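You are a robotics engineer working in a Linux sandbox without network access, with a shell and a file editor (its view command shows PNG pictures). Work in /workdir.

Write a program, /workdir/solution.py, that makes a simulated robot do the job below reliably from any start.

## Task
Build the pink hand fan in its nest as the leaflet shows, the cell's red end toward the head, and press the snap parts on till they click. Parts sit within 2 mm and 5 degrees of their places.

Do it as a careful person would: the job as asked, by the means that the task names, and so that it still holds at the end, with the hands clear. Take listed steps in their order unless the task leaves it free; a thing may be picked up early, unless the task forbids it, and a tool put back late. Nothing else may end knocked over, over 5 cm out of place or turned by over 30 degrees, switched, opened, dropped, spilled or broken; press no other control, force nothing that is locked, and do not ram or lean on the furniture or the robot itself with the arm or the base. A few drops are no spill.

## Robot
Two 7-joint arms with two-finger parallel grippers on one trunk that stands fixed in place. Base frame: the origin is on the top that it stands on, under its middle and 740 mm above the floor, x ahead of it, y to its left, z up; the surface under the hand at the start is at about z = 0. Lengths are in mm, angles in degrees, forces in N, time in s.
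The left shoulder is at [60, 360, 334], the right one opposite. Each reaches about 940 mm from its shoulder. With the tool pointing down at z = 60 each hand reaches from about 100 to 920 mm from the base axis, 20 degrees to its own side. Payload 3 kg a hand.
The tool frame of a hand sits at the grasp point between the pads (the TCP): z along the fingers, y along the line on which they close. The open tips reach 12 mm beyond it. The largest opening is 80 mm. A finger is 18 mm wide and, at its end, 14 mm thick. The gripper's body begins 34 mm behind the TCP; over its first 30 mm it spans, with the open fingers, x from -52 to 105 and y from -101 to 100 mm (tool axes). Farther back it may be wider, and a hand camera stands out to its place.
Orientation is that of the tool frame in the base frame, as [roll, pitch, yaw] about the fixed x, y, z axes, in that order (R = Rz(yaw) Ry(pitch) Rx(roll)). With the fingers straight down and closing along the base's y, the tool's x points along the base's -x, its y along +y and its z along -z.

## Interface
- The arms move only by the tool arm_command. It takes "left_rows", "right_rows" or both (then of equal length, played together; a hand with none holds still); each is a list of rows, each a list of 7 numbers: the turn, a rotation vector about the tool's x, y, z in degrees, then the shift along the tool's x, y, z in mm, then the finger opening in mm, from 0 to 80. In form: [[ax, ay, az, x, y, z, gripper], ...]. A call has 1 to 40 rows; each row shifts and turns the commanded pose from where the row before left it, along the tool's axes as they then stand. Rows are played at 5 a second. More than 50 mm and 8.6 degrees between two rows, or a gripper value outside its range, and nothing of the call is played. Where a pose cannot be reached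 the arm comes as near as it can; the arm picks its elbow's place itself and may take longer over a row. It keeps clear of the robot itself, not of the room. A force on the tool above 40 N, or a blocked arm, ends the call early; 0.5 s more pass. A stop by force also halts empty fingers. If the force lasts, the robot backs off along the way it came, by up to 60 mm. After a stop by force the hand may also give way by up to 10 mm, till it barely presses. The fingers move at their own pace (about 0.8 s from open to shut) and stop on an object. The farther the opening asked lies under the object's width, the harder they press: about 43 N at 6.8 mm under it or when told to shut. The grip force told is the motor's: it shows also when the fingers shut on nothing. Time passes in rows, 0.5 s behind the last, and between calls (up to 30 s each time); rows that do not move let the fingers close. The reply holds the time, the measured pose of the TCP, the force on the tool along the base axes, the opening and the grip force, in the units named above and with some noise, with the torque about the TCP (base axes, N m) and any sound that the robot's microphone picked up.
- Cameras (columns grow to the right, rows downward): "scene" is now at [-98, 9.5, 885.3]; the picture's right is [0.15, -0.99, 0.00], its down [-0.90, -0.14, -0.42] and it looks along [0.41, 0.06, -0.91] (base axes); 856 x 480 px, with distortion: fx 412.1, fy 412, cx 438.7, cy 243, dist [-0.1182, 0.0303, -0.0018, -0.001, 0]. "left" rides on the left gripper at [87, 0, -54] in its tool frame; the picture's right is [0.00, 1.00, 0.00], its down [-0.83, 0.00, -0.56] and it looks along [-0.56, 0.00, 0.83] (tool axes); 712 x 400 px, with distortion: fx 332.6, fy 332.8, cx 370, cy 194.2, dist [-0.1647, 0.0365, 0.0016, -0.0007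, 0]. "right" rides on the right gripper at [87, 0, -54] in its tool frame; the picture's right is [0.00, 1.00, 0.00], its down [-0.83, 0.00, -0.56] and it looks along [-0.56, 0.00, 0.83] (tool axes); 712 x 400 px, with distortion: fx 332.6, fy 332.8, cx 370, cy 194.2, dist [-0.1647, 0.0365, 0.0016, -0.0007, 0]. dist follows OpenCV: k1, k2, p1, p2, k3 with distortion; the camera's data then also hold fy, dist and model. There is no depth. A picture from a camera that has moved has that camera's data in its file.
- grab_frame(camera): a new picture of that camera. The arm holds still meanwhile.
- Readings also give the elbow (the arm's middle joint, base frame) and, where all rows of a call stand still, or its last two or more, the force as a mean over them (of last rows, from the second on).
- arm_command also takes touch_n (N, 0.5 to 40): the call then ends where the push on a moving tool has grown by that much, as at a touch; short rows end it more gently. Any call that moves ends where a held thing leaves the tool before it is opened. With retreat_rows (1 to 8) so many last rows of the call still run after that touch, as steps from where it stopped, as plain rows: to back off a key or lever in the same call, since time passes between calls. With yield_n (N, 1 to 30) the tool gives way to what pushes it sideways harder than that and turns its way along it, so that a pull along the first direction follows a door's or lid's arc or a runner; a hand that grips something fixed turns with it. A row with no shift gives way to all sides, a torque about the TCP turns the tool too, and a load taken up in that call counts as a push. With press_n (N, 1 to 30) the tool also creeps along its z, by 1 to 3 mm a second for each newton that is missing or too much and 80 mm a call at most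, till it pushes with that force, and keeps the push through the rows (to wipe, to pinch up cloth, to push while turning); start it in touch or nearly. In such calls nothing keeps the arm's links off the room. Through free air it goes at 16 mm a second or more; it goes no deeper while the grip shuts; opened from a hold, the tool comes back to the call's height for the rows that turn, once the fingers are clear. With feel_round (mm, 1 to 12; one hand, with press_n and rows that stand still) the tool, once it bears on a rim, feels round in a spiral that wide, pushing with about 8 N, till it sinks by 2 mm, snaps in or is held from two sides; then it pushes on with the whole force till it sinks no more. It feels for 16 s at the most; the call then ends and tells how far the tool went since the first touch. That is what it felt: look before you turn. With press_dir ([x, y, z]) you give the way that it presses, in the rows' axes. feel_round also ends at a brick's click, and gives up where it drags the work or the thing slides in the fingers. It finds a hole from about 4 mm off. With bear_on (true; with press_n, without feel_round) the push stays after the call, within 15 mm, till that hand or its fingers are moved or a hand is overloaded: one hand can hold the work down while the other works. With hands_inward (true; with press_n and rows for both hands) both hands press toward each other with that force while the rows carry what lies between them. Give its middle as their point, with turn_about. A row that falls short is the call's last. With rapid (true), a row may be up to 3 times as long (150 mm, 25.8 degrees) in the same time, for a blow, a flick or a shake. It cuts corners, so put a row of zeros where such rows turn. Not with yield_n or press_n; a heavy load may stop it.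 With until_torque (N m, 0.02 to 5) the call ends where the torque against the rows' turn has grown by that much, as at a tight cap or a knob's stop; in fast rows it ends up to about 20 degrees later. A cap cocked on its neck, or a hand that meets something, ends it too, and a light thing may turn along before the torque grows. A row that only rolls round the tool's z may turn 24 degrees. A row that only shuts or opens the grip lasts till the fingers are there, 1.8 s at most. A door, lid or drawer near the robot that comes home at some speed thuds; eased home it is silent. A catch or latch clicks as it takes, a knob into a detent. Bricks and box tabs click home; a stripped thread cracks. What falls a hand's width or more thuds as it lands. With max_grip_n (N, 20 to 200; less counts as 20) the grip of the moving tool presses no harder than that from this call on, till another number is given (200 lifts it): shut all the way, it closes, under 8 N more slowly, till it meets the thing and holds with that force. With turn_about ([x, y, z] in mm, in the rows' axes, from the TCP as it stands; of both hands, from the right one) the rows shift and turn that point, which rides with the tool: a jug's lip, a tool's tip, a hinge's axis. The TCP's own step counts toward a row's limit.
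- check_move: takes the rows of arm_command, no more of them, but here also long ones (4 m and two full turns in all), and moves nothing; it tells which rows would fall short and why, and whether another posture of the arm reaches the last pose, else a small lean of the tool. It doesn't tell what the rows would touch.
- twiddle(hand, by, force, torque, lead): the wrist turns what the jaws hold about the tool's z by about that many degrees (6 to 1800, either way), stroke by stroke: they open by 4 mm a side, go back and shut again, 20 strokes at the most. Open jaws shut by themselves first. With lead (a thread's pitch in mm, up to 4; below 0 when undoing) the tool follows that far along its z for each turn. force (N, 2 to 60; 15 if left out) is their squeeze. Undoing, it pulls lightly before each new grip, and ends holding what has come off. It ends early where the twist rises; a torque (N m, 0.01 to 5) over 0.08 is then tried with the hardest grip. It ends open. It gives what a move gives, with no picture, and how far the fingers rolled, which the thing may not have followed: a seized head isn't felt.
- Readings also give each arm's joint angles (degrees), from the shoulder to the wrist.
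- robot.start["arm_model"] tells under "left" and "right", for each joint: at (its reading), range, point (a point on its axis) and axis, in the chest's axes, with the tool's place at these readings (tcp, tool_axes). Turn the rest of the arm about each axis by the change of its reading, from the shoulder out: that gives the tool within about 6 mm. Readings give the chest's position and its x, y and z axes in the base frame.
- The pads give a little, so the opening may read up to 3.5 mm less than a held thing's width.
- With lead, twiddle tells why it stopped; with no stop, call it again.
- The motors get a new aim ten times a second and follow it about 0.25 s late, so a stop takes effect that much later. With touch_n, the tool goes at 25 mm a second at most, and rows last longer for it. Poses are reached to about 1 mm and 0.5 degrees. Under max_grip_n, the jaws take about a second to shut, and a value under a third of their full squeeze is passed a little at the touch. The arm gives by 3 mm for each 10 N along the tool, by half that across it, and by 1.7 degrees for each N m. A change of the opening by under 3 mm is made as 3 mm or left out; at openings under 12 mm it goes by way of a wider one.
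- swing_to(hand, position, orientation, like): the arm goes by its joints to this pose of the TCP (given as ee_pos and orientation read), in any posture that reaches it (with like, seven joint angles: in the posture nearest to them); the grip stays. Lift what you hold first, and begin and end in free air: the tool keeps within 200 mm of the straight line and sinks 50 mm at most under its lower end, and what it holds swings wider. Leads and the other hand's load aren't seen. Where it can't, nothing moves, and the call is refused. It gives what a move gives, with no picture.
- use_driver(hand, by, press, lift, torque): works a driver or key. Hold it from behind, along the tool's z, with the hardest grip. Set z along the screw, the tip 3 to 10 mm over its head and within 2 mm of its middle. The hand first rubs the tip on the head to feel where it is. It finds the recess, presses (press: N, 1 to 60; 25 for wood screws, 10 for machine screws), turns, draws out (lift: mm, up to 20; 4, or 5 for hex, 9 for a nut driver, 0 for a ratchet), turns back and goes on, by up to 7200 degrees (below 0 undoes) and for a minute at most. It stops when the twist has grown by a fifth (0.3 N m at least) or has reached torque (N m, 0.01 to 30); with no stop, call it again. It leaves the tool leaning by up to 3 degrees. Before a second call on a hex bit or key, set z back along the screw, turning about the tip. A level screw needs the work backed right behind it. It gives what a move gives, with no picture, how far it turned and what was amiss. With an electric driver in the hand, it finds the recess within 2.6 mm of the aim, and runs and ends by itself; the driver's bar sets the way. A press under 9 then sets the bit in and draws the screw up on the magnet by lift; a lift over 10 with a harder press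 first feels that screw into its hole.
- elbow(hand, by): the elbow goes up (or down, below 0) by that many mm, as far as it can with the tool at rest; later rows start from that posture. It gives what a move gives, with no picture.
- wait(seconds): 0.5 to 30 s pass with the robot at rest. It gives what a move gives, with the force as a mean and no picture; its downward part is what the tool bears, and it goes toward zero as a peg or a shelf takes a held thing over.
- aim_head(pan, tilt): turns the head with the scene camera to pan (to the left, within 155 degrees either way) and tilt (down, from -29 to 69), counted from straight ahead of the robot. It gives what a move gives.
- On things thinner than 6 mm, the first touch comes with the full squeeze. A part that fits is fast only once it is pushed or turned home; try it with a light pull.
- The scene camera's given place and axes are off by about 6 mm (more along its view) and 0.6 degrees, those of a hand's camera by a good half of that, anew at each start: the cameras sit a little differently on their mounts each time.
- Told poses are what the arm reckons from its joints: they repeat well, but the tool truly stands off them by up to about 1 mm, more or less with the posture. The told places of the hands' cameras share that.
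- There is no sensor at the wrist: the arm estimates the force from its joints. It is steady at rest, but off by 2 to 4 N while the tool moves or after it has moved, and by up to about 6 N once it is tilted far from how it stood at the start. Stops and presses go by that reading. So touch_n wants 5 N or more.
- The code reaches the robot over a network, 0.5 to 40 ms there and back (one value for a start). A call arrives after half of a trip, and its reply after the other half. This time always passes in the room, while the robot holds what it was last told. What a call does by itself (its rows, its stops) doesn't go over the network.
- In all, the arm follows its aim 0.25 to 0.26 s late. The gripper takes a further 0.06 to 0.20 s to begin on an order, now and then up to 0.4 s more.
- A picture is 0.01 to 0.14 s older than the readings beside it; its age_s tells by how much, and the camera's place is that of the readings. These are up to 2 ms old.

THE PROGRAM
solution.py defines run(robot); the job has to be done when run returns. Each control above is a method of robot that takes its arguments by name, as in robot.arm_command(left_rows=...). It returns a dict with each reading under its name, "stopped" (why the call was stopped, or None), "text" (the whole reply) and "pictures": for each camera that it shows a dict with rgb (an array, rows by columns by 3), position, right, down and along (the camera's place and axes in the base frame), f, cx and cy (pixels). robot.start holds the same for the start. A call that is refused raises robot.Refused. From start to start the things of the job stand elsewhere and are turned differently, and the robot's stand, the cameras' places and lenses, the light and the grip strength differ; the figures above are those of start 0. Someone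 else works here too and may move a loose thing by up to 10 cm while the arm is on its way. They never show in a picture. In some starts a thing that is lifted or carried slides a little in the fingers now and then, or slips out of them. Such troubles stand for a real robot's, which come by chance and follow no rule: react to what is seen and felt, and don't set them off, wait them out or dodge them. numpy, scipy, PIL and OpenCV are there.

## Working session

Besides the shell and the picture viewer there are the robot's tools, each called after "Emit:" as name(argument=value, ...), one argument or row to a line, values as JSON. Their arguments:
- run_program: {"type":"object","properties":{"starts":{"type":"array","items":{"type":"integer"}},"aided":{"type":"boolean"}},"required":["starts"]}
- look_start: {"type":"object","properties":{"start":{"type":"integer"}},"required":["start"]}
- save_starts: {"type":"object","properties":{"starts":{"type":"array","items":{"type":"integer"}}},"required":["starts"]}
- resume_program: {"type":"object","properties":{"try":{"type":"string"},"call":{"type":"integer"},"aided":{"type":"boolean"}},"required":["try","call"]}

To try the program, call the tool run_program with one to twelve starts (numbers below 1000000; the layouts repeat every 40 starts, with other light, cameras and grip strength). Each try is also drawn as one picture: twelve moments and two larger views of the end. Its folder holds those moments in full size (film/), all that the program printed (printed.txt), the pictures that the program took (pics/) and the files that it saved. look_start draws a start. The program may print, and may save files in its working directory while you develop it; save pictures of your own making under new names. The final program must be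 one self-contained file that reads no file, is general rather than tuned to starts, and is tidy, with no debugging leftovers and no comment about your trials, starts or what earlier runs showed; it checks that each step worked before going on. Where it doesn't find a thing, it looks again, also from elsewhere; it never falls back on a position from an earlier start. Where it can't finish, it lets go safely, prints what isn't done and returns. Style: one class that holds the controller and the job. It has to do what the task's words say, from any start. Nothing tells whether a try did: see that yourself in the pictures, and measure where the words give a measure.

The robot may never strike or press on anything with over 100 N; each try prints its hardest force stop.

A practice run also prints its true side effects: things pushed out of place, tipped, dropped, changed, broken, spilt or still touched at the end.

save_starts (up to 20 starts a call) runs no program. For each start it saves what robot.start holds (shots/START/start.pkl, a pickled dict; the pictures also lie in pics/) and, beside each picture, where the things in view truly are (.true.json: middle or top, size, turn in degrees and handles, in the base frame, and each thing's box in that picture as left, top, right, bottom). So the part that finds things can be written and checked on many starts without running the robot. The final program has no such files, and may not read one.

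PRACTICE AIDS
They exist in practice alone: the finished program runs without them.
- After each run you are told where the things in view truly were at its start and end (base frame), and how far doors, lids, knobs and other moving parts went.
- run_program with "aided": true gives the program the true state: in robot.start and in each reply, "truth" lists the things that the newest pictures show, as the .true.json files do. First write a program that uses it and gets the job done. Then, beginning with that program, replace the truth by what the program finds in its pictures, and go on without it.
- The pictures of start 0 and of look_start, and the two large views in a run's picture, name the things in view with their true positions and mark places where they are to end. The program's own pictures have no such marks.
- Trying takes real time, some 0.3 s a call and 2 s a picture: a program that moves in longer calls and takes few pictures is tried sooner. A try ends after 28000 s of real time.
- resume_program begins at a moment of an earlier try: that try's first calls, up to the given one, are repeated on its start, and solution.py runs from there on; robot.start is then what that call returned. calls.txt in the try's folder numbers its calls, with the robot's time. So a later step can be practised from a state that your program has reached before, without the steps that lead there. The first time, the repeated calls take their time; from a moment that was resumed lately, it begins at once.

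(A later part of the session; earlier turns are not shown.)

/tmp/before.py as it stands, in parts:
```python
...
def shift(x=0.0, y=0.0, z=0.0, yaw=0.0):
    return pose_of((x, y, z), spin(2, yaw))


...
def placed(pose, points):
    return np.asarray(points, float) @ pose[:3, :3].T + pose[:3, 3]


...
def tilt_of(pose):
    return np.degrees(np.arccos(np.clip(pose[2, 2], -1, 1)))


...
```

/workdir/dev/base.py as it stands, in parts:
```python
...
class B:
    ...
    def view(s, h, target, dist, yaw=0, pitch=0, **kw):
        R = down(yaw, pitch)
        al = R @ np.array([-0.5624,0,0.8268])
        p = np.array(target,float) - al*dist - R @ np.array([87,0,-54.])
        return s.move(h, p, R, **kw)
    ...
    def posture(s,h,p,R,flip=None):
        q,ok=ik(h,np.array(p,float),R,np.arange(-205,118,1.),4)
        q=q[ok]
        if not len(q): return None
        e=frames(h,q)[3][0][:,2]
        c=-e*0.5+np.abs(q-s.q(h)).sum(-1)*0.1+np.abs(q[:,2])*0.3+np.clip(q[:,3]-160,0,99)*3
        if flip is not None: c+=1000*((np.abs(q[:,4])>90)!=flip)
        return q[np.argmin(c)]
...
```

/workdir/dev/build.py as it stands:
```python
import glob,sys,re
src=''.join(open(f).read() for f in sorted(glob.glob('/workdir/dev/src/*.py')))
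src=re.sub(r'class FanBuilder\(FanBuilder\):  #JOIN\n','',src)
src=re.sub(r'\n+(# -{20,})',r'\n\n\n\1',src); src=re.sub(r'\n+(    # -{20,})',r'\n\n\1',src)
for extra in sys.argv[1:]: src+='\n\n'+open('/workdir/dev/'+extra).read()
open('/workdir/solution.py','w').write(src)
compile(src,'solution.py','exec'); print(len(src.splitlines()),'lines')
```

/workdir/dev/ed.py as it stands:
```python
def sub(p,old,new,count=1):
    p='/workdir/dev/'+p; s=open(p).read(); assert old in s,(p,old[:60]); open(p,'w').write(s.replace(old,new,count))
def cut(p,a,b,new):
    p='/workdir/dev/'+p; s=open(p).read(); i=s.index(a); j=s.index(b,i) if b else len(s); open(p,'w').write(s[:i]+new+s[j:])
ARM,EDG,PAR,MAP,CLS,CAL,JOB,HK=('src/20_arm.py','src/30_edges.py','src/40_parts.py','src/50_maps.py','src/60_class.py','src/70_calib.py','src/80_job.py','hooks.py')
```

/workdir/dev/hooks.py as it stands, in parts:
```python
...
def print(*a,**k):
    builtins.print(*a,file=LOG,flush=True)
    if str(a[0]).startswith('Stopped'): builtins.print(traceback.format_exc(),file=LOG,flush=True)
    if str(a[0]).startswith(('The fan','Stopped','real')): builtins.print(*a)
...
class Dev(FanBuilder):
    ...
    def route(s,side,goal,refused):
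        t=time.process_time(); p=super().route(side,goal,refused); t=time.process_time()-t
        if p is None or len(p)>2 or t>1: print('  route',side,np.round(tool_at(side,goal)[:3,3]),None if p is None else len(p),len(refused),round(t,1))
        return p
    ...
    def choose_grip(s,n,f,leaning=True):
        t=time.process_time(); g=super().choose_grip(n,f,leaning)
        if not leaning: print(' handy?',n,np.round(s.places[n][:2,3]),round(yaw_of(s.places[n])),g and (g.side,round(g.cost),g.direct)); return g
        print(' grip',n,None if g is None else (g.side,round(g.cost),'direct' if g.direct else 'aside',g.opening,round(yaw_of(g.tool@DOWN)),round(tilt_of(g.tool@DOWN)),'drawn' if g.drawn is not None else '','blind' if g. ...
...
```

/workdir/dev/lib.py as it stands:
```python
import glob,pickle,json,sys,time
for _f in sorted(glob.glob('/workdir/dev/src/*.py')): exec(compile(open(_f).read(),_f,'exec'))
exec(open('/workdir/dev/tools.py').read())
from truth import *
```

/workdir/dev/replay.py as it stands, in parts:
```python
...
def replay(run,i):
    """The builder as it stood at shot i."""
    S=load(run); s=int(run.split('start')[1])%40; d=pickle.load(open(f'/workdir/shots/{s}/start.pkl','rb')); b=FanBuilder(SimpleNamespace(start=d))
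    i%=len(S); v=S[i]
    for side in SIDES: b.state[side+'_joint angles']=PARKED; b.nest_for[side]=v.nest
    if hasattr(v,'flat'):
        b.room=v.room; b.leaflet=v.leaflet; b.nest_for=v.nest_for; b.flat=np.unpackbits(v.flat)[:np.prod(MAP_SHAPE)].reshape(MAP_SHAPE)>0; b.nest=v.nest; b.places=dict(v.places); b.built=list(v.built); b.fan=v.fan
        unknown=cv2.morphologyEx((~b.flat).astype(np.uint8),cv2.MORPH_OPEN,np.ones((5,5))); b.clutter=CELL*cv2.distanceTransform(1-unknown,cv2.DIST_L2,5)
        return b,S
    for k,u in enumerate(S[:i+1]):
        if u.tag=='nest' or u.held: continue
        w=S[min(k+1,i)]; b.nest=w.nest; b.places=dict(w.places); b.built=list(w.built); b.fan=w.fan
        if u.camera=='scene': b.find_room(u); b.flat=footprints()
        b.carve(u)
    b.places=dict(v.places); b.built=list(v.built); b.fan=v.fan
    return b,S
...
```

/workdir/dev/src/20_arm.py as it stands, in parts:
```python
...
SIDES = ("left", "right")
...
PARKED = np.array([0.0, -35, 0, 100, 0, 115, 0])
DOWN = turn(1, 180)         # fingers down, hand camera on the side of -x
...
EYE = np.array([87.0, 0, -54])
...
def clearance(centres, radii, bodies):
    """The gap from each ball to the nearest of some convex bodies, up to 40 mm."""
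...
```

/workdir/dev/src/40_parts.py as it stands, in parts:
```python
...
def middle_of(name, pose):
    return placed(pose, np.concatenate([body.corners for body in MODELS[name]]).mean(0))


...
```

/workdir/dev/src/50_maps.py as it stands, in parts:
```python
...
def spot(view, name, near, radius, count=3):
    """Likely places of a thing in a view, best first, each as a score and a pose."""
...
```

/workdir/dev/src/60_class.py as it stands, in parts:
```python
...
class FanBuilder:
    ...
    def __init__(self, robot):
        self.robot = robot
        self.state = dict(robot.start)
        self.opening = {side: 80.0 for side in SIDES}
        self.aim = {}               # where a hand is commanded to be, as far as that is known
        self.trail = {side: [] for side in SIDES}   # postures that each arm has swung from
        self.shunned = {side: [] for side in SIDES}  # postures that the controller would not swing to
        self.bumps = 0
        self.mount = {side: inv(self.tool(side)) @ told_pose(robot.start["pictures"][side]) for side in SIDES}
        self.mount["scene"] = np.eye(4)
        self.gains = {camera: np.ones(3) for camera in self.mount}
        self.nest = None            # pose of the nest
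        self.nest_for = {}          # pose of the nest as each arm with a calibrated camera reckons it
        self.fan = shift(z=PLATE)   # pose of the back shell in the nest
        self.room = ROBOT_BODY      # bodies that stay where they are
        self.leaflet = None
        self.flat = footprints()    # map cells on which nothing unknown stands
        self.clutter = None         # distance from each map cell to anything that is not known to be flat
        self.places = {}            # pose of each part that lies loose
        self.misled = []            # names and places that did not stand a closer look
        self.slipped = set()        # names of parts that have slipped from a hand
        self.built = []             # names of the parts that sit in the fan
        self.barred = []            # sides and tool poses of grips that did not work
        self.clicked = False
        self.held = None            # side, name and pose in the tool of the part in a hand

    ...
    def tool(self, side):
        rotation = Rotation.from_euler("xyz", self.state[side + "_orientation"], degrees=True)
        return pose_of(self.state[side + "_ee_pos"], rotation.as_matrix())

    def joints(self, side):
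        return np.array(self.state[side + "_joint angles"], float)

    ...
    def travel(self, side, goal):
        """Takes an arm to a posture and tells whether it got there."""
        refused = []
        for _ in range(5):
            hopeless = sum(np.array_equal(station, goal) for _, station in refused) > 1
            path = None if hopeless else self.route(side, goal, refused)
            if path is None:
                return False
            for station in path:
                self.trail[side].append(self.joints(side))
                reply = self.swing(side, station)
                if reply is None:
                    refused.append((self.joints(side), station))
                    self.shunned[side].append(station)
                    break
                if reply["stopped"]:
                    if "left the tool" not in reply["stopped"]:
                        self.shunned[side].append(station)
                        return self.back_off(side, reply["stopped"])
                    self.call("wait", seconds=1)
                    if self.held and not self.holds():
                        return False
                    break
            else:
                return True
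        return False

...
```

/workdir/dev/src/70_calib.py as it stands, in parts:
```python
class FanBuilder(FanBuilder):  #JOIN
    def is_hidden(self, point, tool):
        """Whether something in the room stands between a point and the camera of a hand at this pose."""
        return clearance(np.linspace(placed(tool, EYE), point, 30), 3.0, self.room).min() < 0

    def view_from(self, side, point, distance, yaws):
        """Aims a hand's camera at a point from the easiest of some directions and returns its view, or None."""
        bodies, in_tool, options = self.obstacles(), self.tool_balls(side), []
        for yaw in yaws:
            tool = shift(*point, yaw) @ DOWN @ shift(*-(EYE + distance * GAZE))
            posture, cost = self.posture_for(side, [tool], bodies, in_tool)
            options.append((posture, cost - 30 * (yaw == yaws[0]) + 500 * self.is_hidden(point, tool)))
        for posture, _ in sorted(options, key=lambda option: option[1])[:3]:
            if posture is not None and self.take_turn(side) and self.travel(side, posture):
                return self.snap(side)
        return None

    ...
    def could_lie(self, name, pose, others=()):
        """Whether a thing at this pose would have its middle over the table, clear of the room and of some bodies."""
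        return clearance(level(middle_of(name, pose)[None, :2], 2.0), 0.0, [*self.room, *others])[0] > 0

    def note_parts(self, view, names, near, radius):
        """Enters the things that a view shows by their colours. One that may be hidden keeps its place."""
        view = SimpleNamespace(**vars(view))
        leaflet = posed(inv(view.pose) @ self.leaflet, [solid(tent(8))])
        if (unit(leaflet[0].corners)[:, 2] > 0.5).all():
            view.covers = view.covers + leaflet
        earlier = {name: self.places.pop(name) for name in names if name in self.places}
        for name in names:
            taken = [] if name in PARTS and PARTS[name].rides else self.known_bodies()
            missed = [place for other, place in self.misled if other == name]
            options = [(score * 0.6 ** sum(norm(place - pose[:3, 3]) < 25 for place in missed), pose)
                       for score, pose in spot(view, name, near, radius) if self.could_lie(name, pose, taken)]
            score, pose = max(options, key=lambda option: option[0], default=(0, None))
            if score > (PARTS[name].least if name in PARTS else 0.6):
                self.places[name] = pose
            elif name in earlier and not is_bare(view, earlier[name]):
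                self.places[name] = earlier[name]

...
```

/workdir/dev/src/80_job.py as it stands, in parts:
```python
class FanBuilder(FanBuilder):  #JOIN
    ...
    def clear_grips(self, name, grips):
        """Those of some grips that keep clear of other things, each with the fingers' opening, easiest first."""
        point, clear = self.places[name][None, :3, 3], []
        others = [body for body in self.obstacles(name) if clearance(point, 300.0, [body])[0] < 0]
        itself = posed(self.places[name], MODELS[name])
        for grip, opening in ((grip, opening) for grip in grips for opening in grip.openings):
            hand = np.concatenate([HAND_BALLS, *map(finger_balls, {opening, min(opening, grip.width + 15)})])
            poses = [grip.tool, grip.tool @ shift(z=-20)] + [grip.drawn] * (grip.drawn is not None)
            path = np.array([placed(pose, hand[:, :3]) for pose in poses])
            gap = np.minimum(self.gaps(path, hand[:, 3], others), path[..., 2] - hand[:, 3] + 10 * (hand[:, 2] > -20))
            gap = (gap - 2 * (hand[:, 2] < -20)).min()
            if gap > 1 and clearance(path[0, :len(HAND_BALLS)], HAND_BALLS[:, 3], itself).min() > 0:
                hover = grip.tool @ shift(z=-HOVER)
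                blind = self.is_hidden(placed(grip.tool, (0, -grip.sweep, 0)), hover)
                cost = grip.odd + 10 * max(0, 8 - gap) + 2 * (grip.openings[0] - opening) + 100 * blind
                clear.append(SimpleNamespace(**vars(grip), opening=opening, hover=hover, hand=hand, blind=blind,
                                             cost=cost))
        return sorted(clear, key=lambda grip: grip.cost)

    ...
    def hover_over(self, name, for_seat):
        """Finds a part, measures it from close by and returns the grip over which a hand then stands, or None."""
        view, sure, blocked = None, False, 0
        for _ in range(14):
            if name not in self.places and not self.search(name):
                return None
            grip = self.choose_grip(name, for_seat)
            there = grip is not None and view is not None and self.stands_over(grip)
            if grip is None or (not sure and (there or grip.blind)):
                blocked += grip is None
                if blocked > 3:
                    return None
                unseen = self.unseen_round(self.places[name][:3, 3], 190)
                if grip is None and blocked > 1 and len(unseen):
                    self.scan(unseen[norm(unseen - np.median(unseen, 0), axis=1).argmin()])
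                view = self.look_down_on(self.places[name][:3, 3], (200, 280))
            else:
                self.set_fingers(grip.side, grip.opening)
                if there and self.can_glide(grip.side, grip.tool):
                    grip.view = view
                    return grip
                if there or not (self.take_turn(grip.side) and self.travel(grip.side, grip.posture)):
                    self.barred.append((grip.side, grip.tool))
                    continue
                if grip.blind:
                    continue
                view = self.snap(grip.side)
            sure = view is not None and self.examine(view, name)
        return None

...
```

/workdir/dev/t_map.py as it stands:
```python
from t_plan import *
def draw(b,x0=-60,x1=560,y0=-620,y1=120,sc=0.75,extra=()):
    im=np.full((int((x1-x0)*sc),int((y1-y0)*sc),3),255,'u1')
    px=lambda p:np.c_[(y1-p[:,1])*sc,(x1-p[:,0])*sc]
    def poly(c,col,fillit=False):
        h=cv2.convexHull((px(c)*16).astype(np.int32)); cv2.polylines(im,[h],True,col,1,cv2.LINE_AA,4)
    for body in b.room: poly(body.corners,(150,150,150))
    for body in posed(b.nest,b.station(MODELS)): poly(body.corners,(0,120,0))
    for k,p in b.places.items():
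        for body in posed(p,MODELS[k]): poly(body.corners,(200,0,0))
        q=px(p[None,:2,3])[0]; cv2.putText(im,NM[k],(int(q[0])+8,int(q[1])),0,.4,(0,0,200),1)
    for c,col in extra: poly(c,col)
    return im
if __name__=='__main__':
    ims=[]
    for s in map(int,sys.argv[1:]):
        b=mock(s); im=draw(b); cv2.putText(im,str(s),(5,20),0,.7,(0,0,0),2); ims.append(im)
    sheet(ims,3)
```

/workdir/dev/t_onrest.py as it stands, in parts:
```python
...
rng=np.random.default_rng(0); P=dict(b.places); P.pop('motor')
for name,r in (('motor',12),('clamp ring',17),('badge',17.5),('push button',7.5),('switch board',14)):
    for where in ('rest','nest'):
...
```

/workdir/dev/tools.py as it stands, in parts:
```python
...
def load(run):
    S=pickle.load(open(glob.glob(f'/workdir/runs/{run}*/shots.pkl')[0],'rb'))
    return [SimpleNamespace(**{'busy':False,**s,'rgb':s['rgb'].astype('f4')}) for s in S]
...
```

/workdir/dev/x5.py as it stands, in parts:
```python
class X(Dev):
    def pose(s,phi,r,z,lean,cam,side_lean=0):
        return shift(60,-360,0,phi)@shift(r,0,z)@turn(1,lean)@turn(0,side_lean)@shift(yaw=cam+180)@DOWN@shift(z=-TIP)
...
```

View /tmp/a.png

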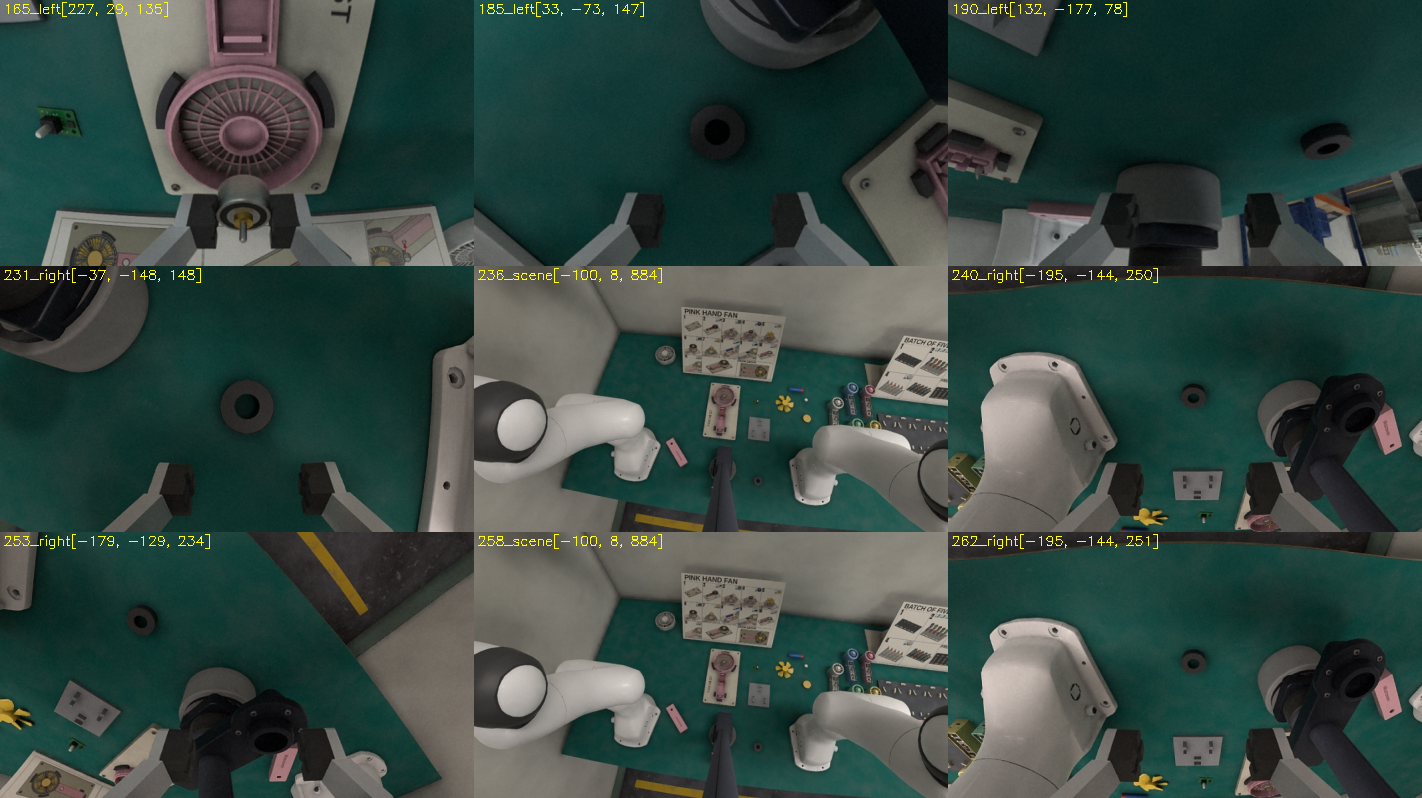

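```bash
cd /workdir; cat > /tmp/e.py <<'E'
from ed import *
sub(CAL,'''    def is_hidden(self, point, tool):
        """Whether something in the room stands between a point and the camera of a hand at this pose."""
        return clearance(np.linspace(placed(tool, EYE), point, 30), 3.0, self.room).min() < 0''','''    def is_hidden(self, point, eye):
        """Whether something in the room stands between a point and the place of a hand's camera."""
        return clearance(np.linspace(eye, point, 30), 3.0, self.room).min() < 0''')
sub(CAL,'''            options.append((posture, cost - 30 * (yaw == yaws[0]) + 500 * self.is_hidden(point, tool)))''','''            options.append((posture, cost - 30 * (yaw == yaws[0]) + 500 * self.is_hidden(point, placed(tool, EYE))))''')
sub(JOB,'''(0, -grip.sweep, 0)), hover)''','''(0, -grip.sweep, 0)), placed(hover, EYE))''')
sub(CAL,'''                       for score, pose in spot(view, name, near, radius) if self.could_lie(name, pose, taken)]''','''                       for score, pose in spot(view, name, near, radius) if self.could_lie(name, pose, taken)
                       and not (view.camera in SIDES and self.is_hidden(middle_of(name, pose), view.pose[:3, 3]))]''')
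sub(CLS,'''            if path is None:
                return False
            for station''','''            if path is None:
                self.shunned[side].append(goal)
                return False
            for station''')
sub(CLS,'''  # postures that the controller would not swing to''','''  # postures that an arm did not get to''')
sub(JOB,'''        for _ in range(14):''','''        for _ in range(24):''')
E
dev/ee; cat > dev/t_44.py <<'E'
from replay import *
S=load('049_start44'); i=[k for k,v in enumerate(S) if v.tag=='hover clamp ring'][1]
b,S=replay('049_start44',i); b.places['clamp ring']=shift(-25.7,-142.7)
for side in SIDES: b.state[side+'_joint angles']=S[i].joints[side]
for _ in range(12):
    g=b.choose_grip('clamp ring',True)
    J=dict(b.state)
    if g.side!=S[i].camera: b.state[g.side+'_joint angles']=PARKED
    p=b.route(g.side,g.posture,[]); print(g.side,round(g.cost),g.posture.round(),round(tilt_of(g.tool@DOWN)),g.drawn is not None,None if p is None else len(p))
    b.barred.append((g.side,g.tool)); b.shunned[g.side].append(g.posture)
E
cd dev; timeout 500 python t_44.py
```

```text
left 607 [151.  45. -45. 114.  16.  56. -51.] 28 False None
left 660 [156.  52. -56. 113.  37.  62. -49.] 22 False None
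left 667 [138.  47. -30. 101.  -3.  71. -37.] 42 True None
right 675 [133.  14.  10. 161. 125. -17. -15.] 12 False None
left 710 [157.  60. -62. 109.  50.  74. -39.] 22 False None
right 718 [141.   6.  -1. 169. -66.  44.  -7.] 42 True 4
right 729 [-154.   24.  -41.  169.  116.   -5.   -1.] 22 False None
right 757 [  91.   24.   32.  146.  149.  -29. -161.] 12 False None
right 760 [ -4. -12. 152. 167. 119.  -7. -23.] 12 False None
left 761 [-24. -46. 129. 118.  26.  51. -59.] 22 False None
left 766 [146.  45. -40. 109.   8.  60. -45.] 33 False None
right 766 [  -1.  -17.  119.  159. -154.   -9.   43.] 12 False None
```

```bash
cd /workdir; cp -r dev/src keep/src_050; python dev/build.py hooks.py
```

```text
1969 lines
```

Emit:
run_program(
  starts=[44,279,282,292,294,297,299,1009,1053,1060,1064,1073],
  aided=true,
)

```text
start 44: the program ran to its end; ended at 674 s after 528 calls; force stops 0; side effects: none; picture: runs/050_start44/film.png
truly, at the start (base frame, mm): fan back shell middle [267.0, 193.0, 10.0], turned -97.0 degrees; small fan motor middle [183.0, -255.0, 13.0], turned -90.0 degrees; switch board middle [368.0, -349.0, 16.0], turned -122.0 degrees; motor clamp ring middle [47.0, -85.0, 5.0], turned 50.0 degrees; six-bladed rotor middle [321.0, -243.0, 7.0], turned 18.0 degrees; front guard middle [505.0, 345.0, 16.0], turned -177.0 degrees; guard badge middle [259.0, -343.0, 5.0], turned -112.0 degrees; rechargeable cell middle [343.0, -100.0, 9.0], turned 178.0 degrees; handle shell middle [44.0, 191.0, 9.0], turned -49.0 degrees; push button middle [352.0, -344.0, 5.0], turned -14.0 degrees; hand fan leaflet middle [519.0, 30.0, 133.0], turned -90.0 degrees; unfinished fan middle [366.0, -548.0, 34.0], turned -87.0 degrees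; unfinished fan middle [281.0, -463.0, 34.0], turned -93.0 degrees; unfinished fan middle [366.0, -628.0, 34.0], turned -92.0 degrees; cell rest middle [188.0, -135.0, 9.0], turned -90.0 degrees; unfinished fan middle [191.0, -549.0, 34.0], turned -85.0 degrees
truly, at the end (base frame, mm): fan back shell middle [253.0, 31.0, 20.0], turned -90.0 degrees; switch board middle [242.0, 31.0, 34.0], turned -90.0 degrees; six-bladed rotor middle [314.0, 31.0, 37.0], turned 33.0 degrees; front guard middle [313.0, 31.0, 40.0], turned -122.0 degrees; guard badge middle [313.0, 31.0, 53.0], turned 7.0 degrees; rechargeable cell middle [187.0, 30.0, 25.0], turned -90.0 degrees; handle shell middle [205.0, 30.0, 29.0], turned -90.0 degrees; push button middle [246.0, 31.0, 43.0], turned -77.0 degrees
The fan is built.
real 1103 cpu 94

start 279: the program ran to its end; ended at 649 s after 538 calls; force stops 0; side effects: none; picture: runs/050_start279/film.png
truly, at the start (base frame, mm): fan back shell middle [345.0, 166.0, 10.0], turned 61.0 degrees; small fan motor middle [104.0, -165.0, 13.0], turned 103.0 degrees; switch board middle [223.0, -266.0, 10.0], turned 60.0 degrees; motor clamp ring middle [440.0, -322.0, 5.0], turned -118.0 degrees; six-bladed rotor middle [321.0, -325.0, 7.0], turned -176.0 degrees; front guard middle [298.0, 348.0, 16.0], turned -36.0 degrees; guard badge middle [13.0, -206.0, 5.0], turned 162.0 degrees; rechargeable cell middle [345.0, -208.0, 9.0], turned 133.0 degrees; handle shell middle [59.0, 130.0, 9.0], turned 61.0 degrees; push button middle [139.0, 15.0, 5.0], turned 139.0 degrees; hand fan leaflet middle [577.0, -20.0, 133.0], turned -90.0 degrees; unfinished fan middle [416.0, -597.0, 34.0], turned -87.0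 degrees; unfinished fan middle [331.0, -513.0, 34.0], turned -93.0 degrees; unfinished fan middle [416.0, -678.0, 34.0], turned -92.0 degrees; unfinished fan middle [241.0, -599.0, 34.0], turned -85.0 degrees; unfinished fan middle [241.0, -672.0, 34.0], turned -94.0 degrees
truly, at the end (base frame, mm): fan back shell middle [304.0, -20.0, 20.0], turned -90.0 degrees; switch board middle [292.0, -20.0, 34.0], turned -89.0 degrees; six-bladed rotor middle [364.0, -20.0, 37.0], turned -152.0 degrees; front guard middle [364.0, -20.0, 40.0], turned -136.0 degrees; guard badge middle [364.0, -20.0, 53.0], turned -110.0 degrees; rechargeable cell middle [238.0, -20.0, 24.0], turned -90.0 degrees; handle shell middle [255.0, -20.0, 29.0], turned -90.0 degrees; push button middle [296.0, -20.0, 43.0], turned 139.0 degrees
The fan is built.
real 1061 cpu 82

start 282: the program ran to its end; ended at 543 s after 444 calls; force stops 0; side effects: none; picture: runs/050_start282/film.png
truly, at the start (base frame, mm): fan back shell middle [349.0, 194.0, 10.0], turned 86.0 degrees; small fan motor middle [406.0, -166.0, 13.0], turned -104.0 degrees; switch board middle [423.0, -291.0, 10.0], turned 19.0 degrees; motor clamp ring middle [465.0, -138.0, 5.0], turned 31.0 degrees; six-bladed rotor middle [242.0, -289.0, 7.0], turned -57.0 degrees; front guard middle [234.0, 328.0, 16.0], turned 68.0 degrees; guard badge middle [174.0, -123.0, 5.0], turned 18.0 degrees; rechargeable cell middle [331.0, -30.0, 19.0], turned 167.0 degrees; handle shell middle [554.0, 366.0, 9.0], turned -55.0 degrees; push button middle [475.0, -237.0, 5.0], turned 84.0 degrees; hand fan leaflet middle [619.0, 21.0, 133.0], turned -91.0 degrees; cell rest middle [288.0, -135.0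, 9.0], turned -90.0 degrees; unfinished fan middle [381.0, -463.0, 34.0], turned -93.0 degrees
truly, at the end (base frame, mm): fan back shell middle [353.0, 29.0, 20.0], turned -90.0 degrees; six-bladed rotor middle [413.0, 30.0, 37.0], turned 34.0 degrees; front guard middle [413.0, 29.0, 40.0], turned -91.0 degrees; guard badge middle [413.0, 29.0, 53.0], turned 98.0 degrees; rechargeable cell middle [287.0, 29.0, 25.0], turned -90.0 degrees; handle shell middle [304.0, 29.0, 29.0], turned -89.0 degrees; push button middle [346.0, 31.0, 42.0], turned 64.0 degrees
The fan is built.
real 911 cpu 49

start 292: the program ran to its end; ended at 464 s after 400 calls; force stops 0; side effects: none; picture: runs/050_start292/film.png
truly, at the start (base frame, mm): fan back shell middle [364.0, 71.0, 10.0], turned -107.0 degrees; small fan motor middle [459.0, -219.0, 13.0], turned 113.0 degrees; switch board middle [487.0, -373.0, 10.0], turned 88.0 degrees; motor clamp ring middle [276.0, -334.0, 5.0], turned -137.0 degrees; six-bladed rotor middle [570.0, -372.0, 7.0], turned -121.0 degrees; front guard middle [406.0, 220.0, 16.0], turned -97.0 degrees; guard badge middle [416.0, -363.0, 5.0], turned 106.0 degrees; rechargeable cell middle [104.0, -165.0, 9.0], turned -29.0 degrees; handle shell middle [233.0, 255.0, 9.0], turned 73.0 degrees; push button middle [315.0, -434.0, 5.0], turned 48.0 degrees; hand fan leaflet middle [627.0, -70.0, 133.0], turned -90.0 degrees; unfinished fan middle [381.0, -563.0, 34.0], turned -93.0 degrees; unfinished fan middle [466.0, -647.0, 34.0], turned -87.0 degrees; cell rest middle [288.0, -235.0, 9.0], turned -90.0 degrees; unfinished fan middle [291.0, -649.0, 34.0], turned -85.0 degrees; unfinished fan middle [466.0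, -728.0, 34.0], turned -92.0 degrees
truly, at the end (base frame, mm): fan back shell middle [354.0, -69.0, 20.0], turned -90.0 degrees; six-bladed rotor middle [414.0, -69.0, 37.0], turned -150.0 degrees; front guard middle [414.0, -69.0, 40.0], turned -157.0 degrees; guard badge middle [414.0, -69.0, 53.0], turned 146.0 degrees; rechargeable cell middle [288.0, -69.0, 24.0], turned -90.0 degrees; handle shell middle [305.0, -69.0, 29.0], turned -90.0 degrees; push button middle [346.0, -69.0, 43.0], turned -11.0 degrees
The fan is built.
real 809 cpu 35

start 294: the program ran to its end; ended at 526 s after 438 calls; force stops 0; side effects: none; picture: runs/050_start294/film.png
truly, at the start (base frame, mm): fan back shell middle [373.0, 150.0, 10.0], turned -90.0 degrees; small fan motor middle [165.0, -224.0, 13.0], turned -13.0 degrees; switch board middle [392.0, -140.0, 20.0], turned 140.0 degrees; motor clamp ring middle [389.0, -141.0, 5.0], turned -117.0 degrees; six-bladed rotor middle [541.0, -281.0, 7.0], turned -175.0 degrees; front guard middle [447.0, 413.0, 16.0], turned -136.0 degrees; guard badge middle [307.0, -354.0, 5.0], turned 10.0 degrees; rechargeable cell middle [304.0, -91.0, 12.0], turned -13.0 degrees; handle shell middle [175.0, 218.0, 9.0], turned -121.0 degrees; push button middle [130.0, -93.0, 5.0], turned -148.0 degrees; hand fan leaflet middle [609.0, 53.0, 133.0], turned -86.0 degrees; unfinished fan middle [381.0, -463.0, 34.0], turned -93.0 degrees; unfinished fan middle [466.0, -547.0, 34.0], turned -87.0 degrees; cell rest middle [292.0, -149.0, 9.0], turned -103.0 degrees
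truly, at the end (base frame, mm): fan back shell middle [352.0, 30.0, 20.0], turned -90.0 degrees; motor clamp ring middle [412.0, 30.0, 24.0], turned -137.0 degrees; six-bladed rotor middle [413.0, 30.0, 37.0], turned -150.0 degrees; front guard middle [412.0, 30.0, 40.0], turned -136.0 degrees; guard badge middle [412.0, 30.0, 53.0], turned 70.0 degrees; handle shell middle [304.0, 30.0, 29.0], turned -90.0 degrees; push button middle [346.0, 30.0, 43.0], turned -68.0 degrees
The fan is built.
real 897 cpu 42

start 297: the program ran to its end; ended at 646 s after 539 calls; force stops 0; side effects: none; picture: runs/050_start297/film.png
truly, at the start (base frame, mm): fan back shell middle [227.0, 223.0, 10.0], turned -76.0 degrees; small fan motor middle [59.0, -153.0, 13.0], turned -37.0 degrees; switch board middle [165.0, 26.0, 16.0], turned 167.0 degrees; motor clamp ring middle [379.0, -70.0, 5.0], turned -111.0 degrees; six-bladed rotor middle [322.0, -209.0, 7.0], turned -51.0 degrees; front guard middle [487.0, 422.0, 16.0], turned 112.0 degrees; guard badge middle [56.0, -237.0, 5.0], turned -179.0 degrees; rechargeable cell middle [312.0, 78.0, 19.0], turned -74.0 degrees; handle shell middle [307.0, 403.0, 9.0], turned -171.0 degrees; push button middle [408.0, -338.0, 5.0], turned 129.0 degrees; hand fan leaflet middle [557.0, 77.0, 133.0], turned -88.0 degrees; cell rest middle [238.0, -85.0, 9.0], turned -90.0 degrees; unfinished fan middle [331.0, -413.0, 34.0], turned -93.0 degrees
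truly, at the end (base frame, mm): fan back shell middle [303.0, 80.0, 20.0], turned -90.0 degrees; six-bladed rotor middle [363.0, 80.0, 37.0], turned -27.0 degrees; front guard middle [363.0, 80.0, 40.0], turned 53.0 degrees; guard badge middle [363.0, 80.0, 53.0], turned -96.0 degrees; handle shell middle [254.0, 80.0, 29.0], turned -90.0 degrees; push button middle [295.0, 80.0, 43.0], turned -131.0 degrees
The fan is built.
real 1035 cpu 78

start 299: the program ran to its end; ended at 520 s after 445 calls; force stops 0; side effects: none; picture: runs/050_start299/film.png
truly, at the start (base frame, mm): fan back shell middle [356.0, 191.0, 10.0], turned -90.0 degrees; small fan motor middle [196.0, 54.0, 13.0], turned 171.0 degrees; switch board middle [387.0, -139.0, 13.0], turned -71.0 degrees; motor clamp ring middle [244.0, -352.0, 5.0], turned 130.0 degrees; six-bladed rotor middle [433.0, -346.0, 7.0], turned 17.0 degrees; front guard middle [604.0, 365.0, 16.0], turned -96.0 degrees; guard badge middle [227.0, -164.0, 5.0], turned -111.0 degrees; rechargeable cell middle [262.0, -21.0, 19.0], turned -140.0 degrees; handle shell middle [420.0, 353.0, 9.0], turned 22.0 degrees; push button middle [466.0, -183.0, 5.0], turned 17.0 degrees; unfinished fan middle [381.0, -463.0, 34.0], turned -93.0 degrees; hand fan leaflet middle [598.0, -32.0, 133.0], turned -89.0 degrees; cell rest middle [327.0, -116.0, 9.0], turned -91.0 degrees; unfinished fan middle [466.0, -548.0, 34.0], turned -87.0 degrees; unfinished fan middle [291.0, -549.0, 34.0], turned -85.0 degrees; unfinished fan middle [466.0, -628.0, 34.0], turned -92.0 degrees
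truly, at the end (base frame, mm): fan back shell middle [353.0, 29.0, 20.0], turned -90.0 degrees; motor clamp ring middle [413.0, 29.0, 24.0], turned -71.0 degrees; six-bladed rotor middle [413.0, 29.0, 37.0], turned 32.0 degrees; front guard middle [413.0, 29.0, 40.0], turned -96.0 degrees; guard badge middle [413.0, 29.0, 53.0], turned -71.0 degrees; handle shell middle [304.0, 29.0, 29.0], turned -90.0 degrees; push button middle [346.0, 30.0, 43.0], turned 8.0 degrees
The fan is built.
real 919 cpu 46

start 1009: the program ran to its end; ended at 495 s after 418 calls; force stops 1, the hardest at 40 N; side effects: none; picture: runs/050_start1009/film.png
truly, at the start (base frame, mm): fan back shell middle [361.0, 213.0, 10.0], turned -102.0 degrees; small fan motor middle [412.0, -299.0, 13.0], turned 78.0 degrees; switch board middle [217.0, -228.0, 10.0], turned 97.0 degrees; motor clamp ring middle [425.0, -78.0, 5.0], turned 73.0 degrees; six-bladed rotor middle [550.0, -281.0, 7.0], turned 82.0 degrees; front guard middle [466.0, 361.0, 16.0], turned -76.0 degrees; guard badge middle [137.0, -80.0, 5.0], turned 129.0 degrees; rechargeable cell middle [290.0, -384.0, 9.0], turned -91.0 degrees; handle shell middle [260.0, 352.0, 9.0], turned -124.0 degrees; push button middle [191.0, 84.0, 5.0], turned 25.0 degrees; hand fan leaflet middle [627.0, 30.0, 133.0], turned -90.0 degrees; unfinished fan middle [381.0, -463.0, 34.0], turned -93.0 degrees
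truly, at the end (base frame, mm): fan back shell middle [354.0, 30.0, 20.0], turned -90.0 degrees; six-bladed rotor middle [414.0, 30.0, 37.0], turned 149.0 degrees; front guard middle [414.0, 30.0, 40.0], turned -78.0 degrees; guard badge middle [414.0, 30.0, 53.0], turned 129.0 degrees; rechargeable cell middle [288.0, 30.0, 24.0], turned -90.0 degrees; handle shell middle [305.0, 30.0, 29.0], turned -90.0 degrees; push button middle [346.0, 30.0, 43.0], turned -15.0 degrees
The fan is built.
real 905 cpu 46

start 1053: the program ran to its end; ended at 547 s after 451 calls; force stops 0; side effects: none; picture: runs/050_start1053/film.png
truly, at the start (base frame, mm): fan back shell middle [289.0, 215.0, 10.0], turned -111.0 degrees; small fan motor middle [79.0, -145.0, 13.0], turned 157.0 degrees; switch board middle [331.0, 90.0, 20.0], turned 162.0 degrees; motor clamp ring middle [226.0, -241.0, 5.0], turned 166.0 degrees; six-bladed rotor middle [471.0, -288.0, 7.0], turned -75.0 degrees; front guard middle [266.0, 426.0, 16.0], turned -166.0 degrees; guard badge middle [424.0, -169.0, 5.0], turned -58.0 degrees; rechargeable cell middle [311.0, 11.0, 19.0], turned 10.0 degrees; handle shell middle [531.0, 375.0, 9.0], turned -129.0 degrees; push button middle [186.0, 103.0, 5.0], turned 53.0 degrees; hand fan leaflet middle [608.0, 31.0, 133.0], turned -87.0 degrees; cell rest middle [288.0, -135.0, 9.0], turned -90.0 degrees; unfinished fan middle [381.0, -463.0, 34.0], turned -93.0 degrees
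truly, at the end (base frame, mm): fan back shell middle [353.0, 30.0, 20.0], turned -90.0 degrees; six-bladed rotor middle [413.0, 30.0, 37.0], turned -88.0 degrees; front guard middle [413.0, 30.0, 40.0], turned 34.0 degrees; guard badge middle [413.0, 30.0, 53.0], turned -35.0 degrees; rechargeable cell middle [287.0, 30.0, 24.0], turned -90.0 degrees; handle shell middle [304.0, 30.0, 29.0], turned -90.0 degrees; push button middle [346.0, 30.0, 43.0], turned -27.0 degrees
The fan is built.
real 927 cpu 49

start 1060: the program ran to its end; ended at 671 s after 527 calls; force stops 0; side effects: none; picture: runs/050_start1060/film.png
truly, at the start (base frame, mm): fan back shell middle [319.0, 152.0, 10.0], turned -94.0 degrees; small fan motor middle [118.0, -174.0, 13.0], turned -112.0 degrees; switch board middle [345.0, -116.0, 10.0], turned 83.0 degrees; motor clamp ring middle [380.0, -180.0, 5.0], turned 97.0 degrees; six-bladed rotor middle [335.0, -390.0, 7.0], turned 110.0 degrees; front guard middle [380.0, 350.0, 16.0], turned -14.0 degrees; guard badge middle [519.0, -299.0, 5.0], turned 118.0 degrees; rechargeable cell middle [385.0, -249.0, 9.0], turned -27.0 degrees; handle shell middle [189.0, 291.0, 9.0], turned 180.0 degrees; push button middle [152.0, -297.0, 5.0], turned -110.0 degrees; hand fan leaflet middle [577.0, -20.0, 133.0], turned -90.0 degrees; unfinished fan middle [331.0, -513.0, 34.0], turned -93.0 degrees; unfinished fan middle [416.0, -597.0, 34.0], turned -87.0 degrees; cell rest middle [238.0, -185.0, 9.0], turned -90.0 degrees; unfinished fan middle [241.0, -599.0, 34.0], turned -85.0 degrees; unfinished fan middle [416.0, -678.0, 34.0], turned -92.0 degrees
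truly, at the end (base frame, mm): fan back shell middle [304.0, -20.0, 20.0], turned -90.0 degrees; motor clamp ring middle [364.0, -19.0, 24.0], turned 117.0 degrees; six-bladed rotor middle [363.0, -19.0, 37.0], turned 154.0 degrees; front guard middle [364.0, -19.0, 40.0], turned -59.0 degrees; guard badge middle [364.0, -19.0, 53.0], turned 38.0 degrees; handle shell middle [255.0, -20.0, 29.0], turned -90.0 degrees; push button middle [296.0, -20.0, 43.0], turned -17.0 degrees
The fan is built.
real 1081 cpu 70

start 1064: the program ran to its end; ended at 559 s after 454 calls; force stops 1, the hardest at 65 N; side effects: none; picture: runs/050_start1064/film.png
truly, at the start (base frame, mm): fan back shell middle [299.0, 273.0, 10.0], turned -83.0 degrees; small fan motor middle [166.0, -115.0, 13.0], turned 106.0 degrees; switch board middle [308.0, -251.0, 10.0], turned 131.0 degrees; motor clamp ring middle [115.0, 44.0, 5.0], turned -153.0 degrees; six-bladed rotor middle [422.0, -45.0, 7.0], turned 117.0 degrees; front guard middle [491.0, 475.0, 16.0], turned -93.0 degrees; guard badge middle [217.0, -257.0, 5.0], turned -108.0 degrees; rechargeable cell middle [199.0, 80.0, 9.0], turned -178.0 degrees; handle shell middle [300.0, 497.0, 9.0], turned 139.0 degrees; push button middle [426.0, -222.0, 5.0], turned 144.0 degrees; hand fan leaflet middle [623.0, 116.0, 133.0], turned -90.0 degrees; unfinished fan middle [381.0, -363.0, 34.0], turned -93.0 degrees; unfinished fan middle [466.0, -447.0, 34.0], turned -87.0 degrees; cell rest middle [288.0, -35.0, 9.0], turned -90.0 degrees
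truly, at the end (base frame, mm): fan back shell middle [354.0, 131.0, 20.0], turned -90.0 degrees; six-bladed rotor middle [414.0, 131.0, 37.0], turned 150.0 degrees; front guard middle [414.0, 131.0, 40.0], turned -113.0 degrees; guard badge middle [414.0, 131.0, 53.0], turned -8.0 degrees; rechargeable cell middle [288.0, 130.0, 24.0], turned -90.0 degrees; handle shell middle [305.0, 130.0, 29.0], turned -90.0 degrees; push button middle [346.0, 131.0, 43.0], turned 123.0 degrees
The fan is built.
real 962 cpu 50

start 1073: the program ran to its end; ended at 483 s after 410 calls; force stops 0; side effects: none; picture: runs/050_start1073/film.png
truly, at the start (base frame, mm): fan back shell middle [122.0, 91.0, 10.0], turned -2.0 degrees; small fan motor middle [278.0, 46.0, 13.0], turned -86.0 degrees; switch board middle [322.0, -434.0, 10.0], turned -174.0 degrees; motor clamp ring middle [396.0, -232.0, 5.0], turned 19.0 degrees; six-bladed rotor middle [528.0, -384.0, 7.0], turned -106.0 degrees; front guard middle [404.0, 88.0, 16.0], turned -87.0 degrees; guard badge middle [477.0, -231.0, 5.0], turned -108.0 degrees; rechargeable cell middle [210.0, -264.0, 14.0], turned -5.0 degrees; handle shell middle [309.0, 168.0, 9.0], turned -9.0 degrees; push button middle [378.0, -311.0, 5.0], turned -58.0 degrees; hand fan leaflet middle [627.0, -70.0, 133.0], turned -90.0 degrees; unfinished fan middle [381.0, -563.0, 34.0], turned -93.0 degrees; unfinished fan middle [466.0, -647.0, 34.0], turned -87.0 degrees; unfinished fan middle [291.0, -649.0, 34.0], turned -85.0 degrees; cell rest middle [213.0, -237.0, 9.0], turned -105.0 degrees; unfinished fan middle [466.0, -728.0, 34.0], turned -92.0 degrees
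truly, at the end (base frame, mm): fan back shell middle [354.0, -69.0, 20.0], turned -90.0 degrees; six-bladed rotor middle [413.0, -69.0, 37.0], turned -30.0 degrees; front guard middle [414.0, -69.0, 40.0], turned -127.0 degrees; guard badge middle [414.0, -69.0, 53.0], turned -80.0 degrees; rechargeable cell middle [288.0, -70.0, 25.0], turned -91.0 degrees; handle shell middle [305.0, -69.0, 29.0], turned -90.0 degrees; push button middle [346.0, -69.0, 43.0], turned 2.0 degrees
The fan is built.
real 832 cpu 42
```

```bash
cd /workdir; grep -c SLIP runs/050*/log.txt | sed 's/runs.050_start//;s/.log.txt//' | tr '\n' ' '; echo; grep -B6 -A5 -E "STOP.*limit" runs/050_start1064/log.txt runs/050_start1009/log.txt | sed 's/^runs[^ ]*txt.//' | cut -c1-200; grep -A8 "===== clamp" runs/050_start44/log.txt | cut -c1-140; cd dev; python t_stem.py 050
```

```text
1009:0 1053:1 1060:2 1064:0 1073:0 279:0 282:1 292:0 294:0 297:2 299:0 44:2 
 grip motor ('left', 18, 'direct', 39, -80, 0, '', '', '', [78, 20, -1, 139, 1, 21, -3]) 0.6
 gripped [ 0.    0.09  0.   -0.  ] ('TRUE', [0.1, 0.1, 6.1], 0, -84)
 take True 116 22.8 29.8
 slide True [ 0. -0. -0.] [0.62 0.62 0.62 0.62] ('TRUE', [-0.4, 0.1, 6.9], 0, -84)
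 fan [ 0.29  0.04  0.21 -0.05] [-0.86  0.37  0.05]
 lower -0.8 [[0.0, -0.0, 0.4], [0.0, 0.1, -0.4], [0.0, 0.5, 2.2]] [-1.1 -0.8  2.2] 124
  STOP 128 arm_command stopped in row 1 (left hand): the force on the tool passed its limit at 65 N (the readings are from after the stop); the commanded pose is now the measured one
 press False -0.8/6 -1.0/8 -1.0/11 -0.9/2 -1.0/4 -1.0/6 -1.0/9 -1.0/15 -1.0/17 -1.0/4 [0.51 0.06]
 insert True ([413.0, 131.0, 25.0], [13.0, 38.0], -173.0, 0)
===== clamp ring 136 196.8
 grip clamp ring ('right', 503, 'aside', 49, 80, 22, '', '', '', [82, 21, 0, 134, 1, 47, 1]) 1.4
 fit clamp ring [115.3   43.36   0.  ] 0 tilt 0 0.54 65
--
 grip motor ('right', 24, 'direct', 39, -40, 0, '', '', '', [12, 7, -2, 163, 1, 11, 49]) 0.6
 gripped [-0.01  0.    0.19 -0.  ] ('TRUE', [-0.2, -0.6, 5.8], 0, 28)
 take True 94 22.8 30.5
 slide True [0. 0. 0.] [0.73 0.73 0.73 0.73] ('TRUE', [-0.4, -0.2, 6.1], 0, 28)
 fan [ 0.03  0.06  0.13 -0.04] [0.06 0.23 0.03]
 lower -0.7 [[-0.5, 0.4, 0.1], [0.0, 0.4, 0.6], [0.5, 1.1, 2.3]] [-1.   0.4  0.8] 102
  STOP 103 arm_command stopped in row 1 (right hand): the force on the tool passed its limit at 40 N (the readings are from after the stop); the commanded pose is now the measured one
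 press False -0.6/2 -0.6/4 -0.6/7 -0.7/10 -0.7/12 -0.7/18 -0.6/3 [0.61 1.18]
 insert True ([413.0, 31.0, 25.0], [13.0, 38.0], 119.0, 0)
===== clamp ring 111 159.1
 grip clamp ring ('right', 16, 'direct', 49, -60, 0, '', '', '', [38, 18, -1, 144, 1, 18, 97]) 0.6
 fit clamp ring [424.7  -78.08  -0.  ] 0 tilt 0 0.88 106
===== clamp ring 147 215.8
 grip clamp ring ('left', 583, 'aside', 49, -37, 33, '', '', '', [82, 28, 0, 125, 27, 56, 23]) 1.7
 fit clamp ring [ 47.11 -85.02   3.93] 0 tilt 3 0.83 100
 grip clamp ring ('left', 523, 'aside', 49, 133, 22, '', '', '', [86, 22, 0, 131, 19, 46, -157]) 1.4
 fit clamp ring [ 46.63 -85.36  -0.  ] 0 tilt 0 0.78 94
 grip clamp ring ('left', 484, 'aside', 49, 133, 22, '', '', '', [86, 23, 0, 131, 19, 45, -157]) 1.3
 take True 163 32.7 38.1
 handy? clamp ring [ 363. -145.] 0 ('right', 86, np.True_)
 lower -0.1 [[-0.4, -0.2, 0.6], [-0.3, -0.5, 0.3], [0.7, 0.5, 7.9]] [0.4 1.2 1.5] 170
['1009', '1053', '1060', '1064', '1073', '279', '282', '292', '294', '297', '299', '44']
stem x [-0.3  1.1 -0.1 -0.  -0.3 -0.1  0.2  0.2  1.3 -0.5  1.4 -0.1] y [-0.4 -0.3  0.4  0.4  0.6 -0.1  0.7  0.5 -0.8  0.   0.8 -0.7]
button x [ 0.3  1.   0.   0.1 -0.   0.1  0.4  0.2  1.2 -0.3  1.1  0.2] y [ 0.3 -0.3 -0.6  0.7  0.4 -0.1  0.6  0.5 -0.8 -0.5  0.7  0.2]
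```

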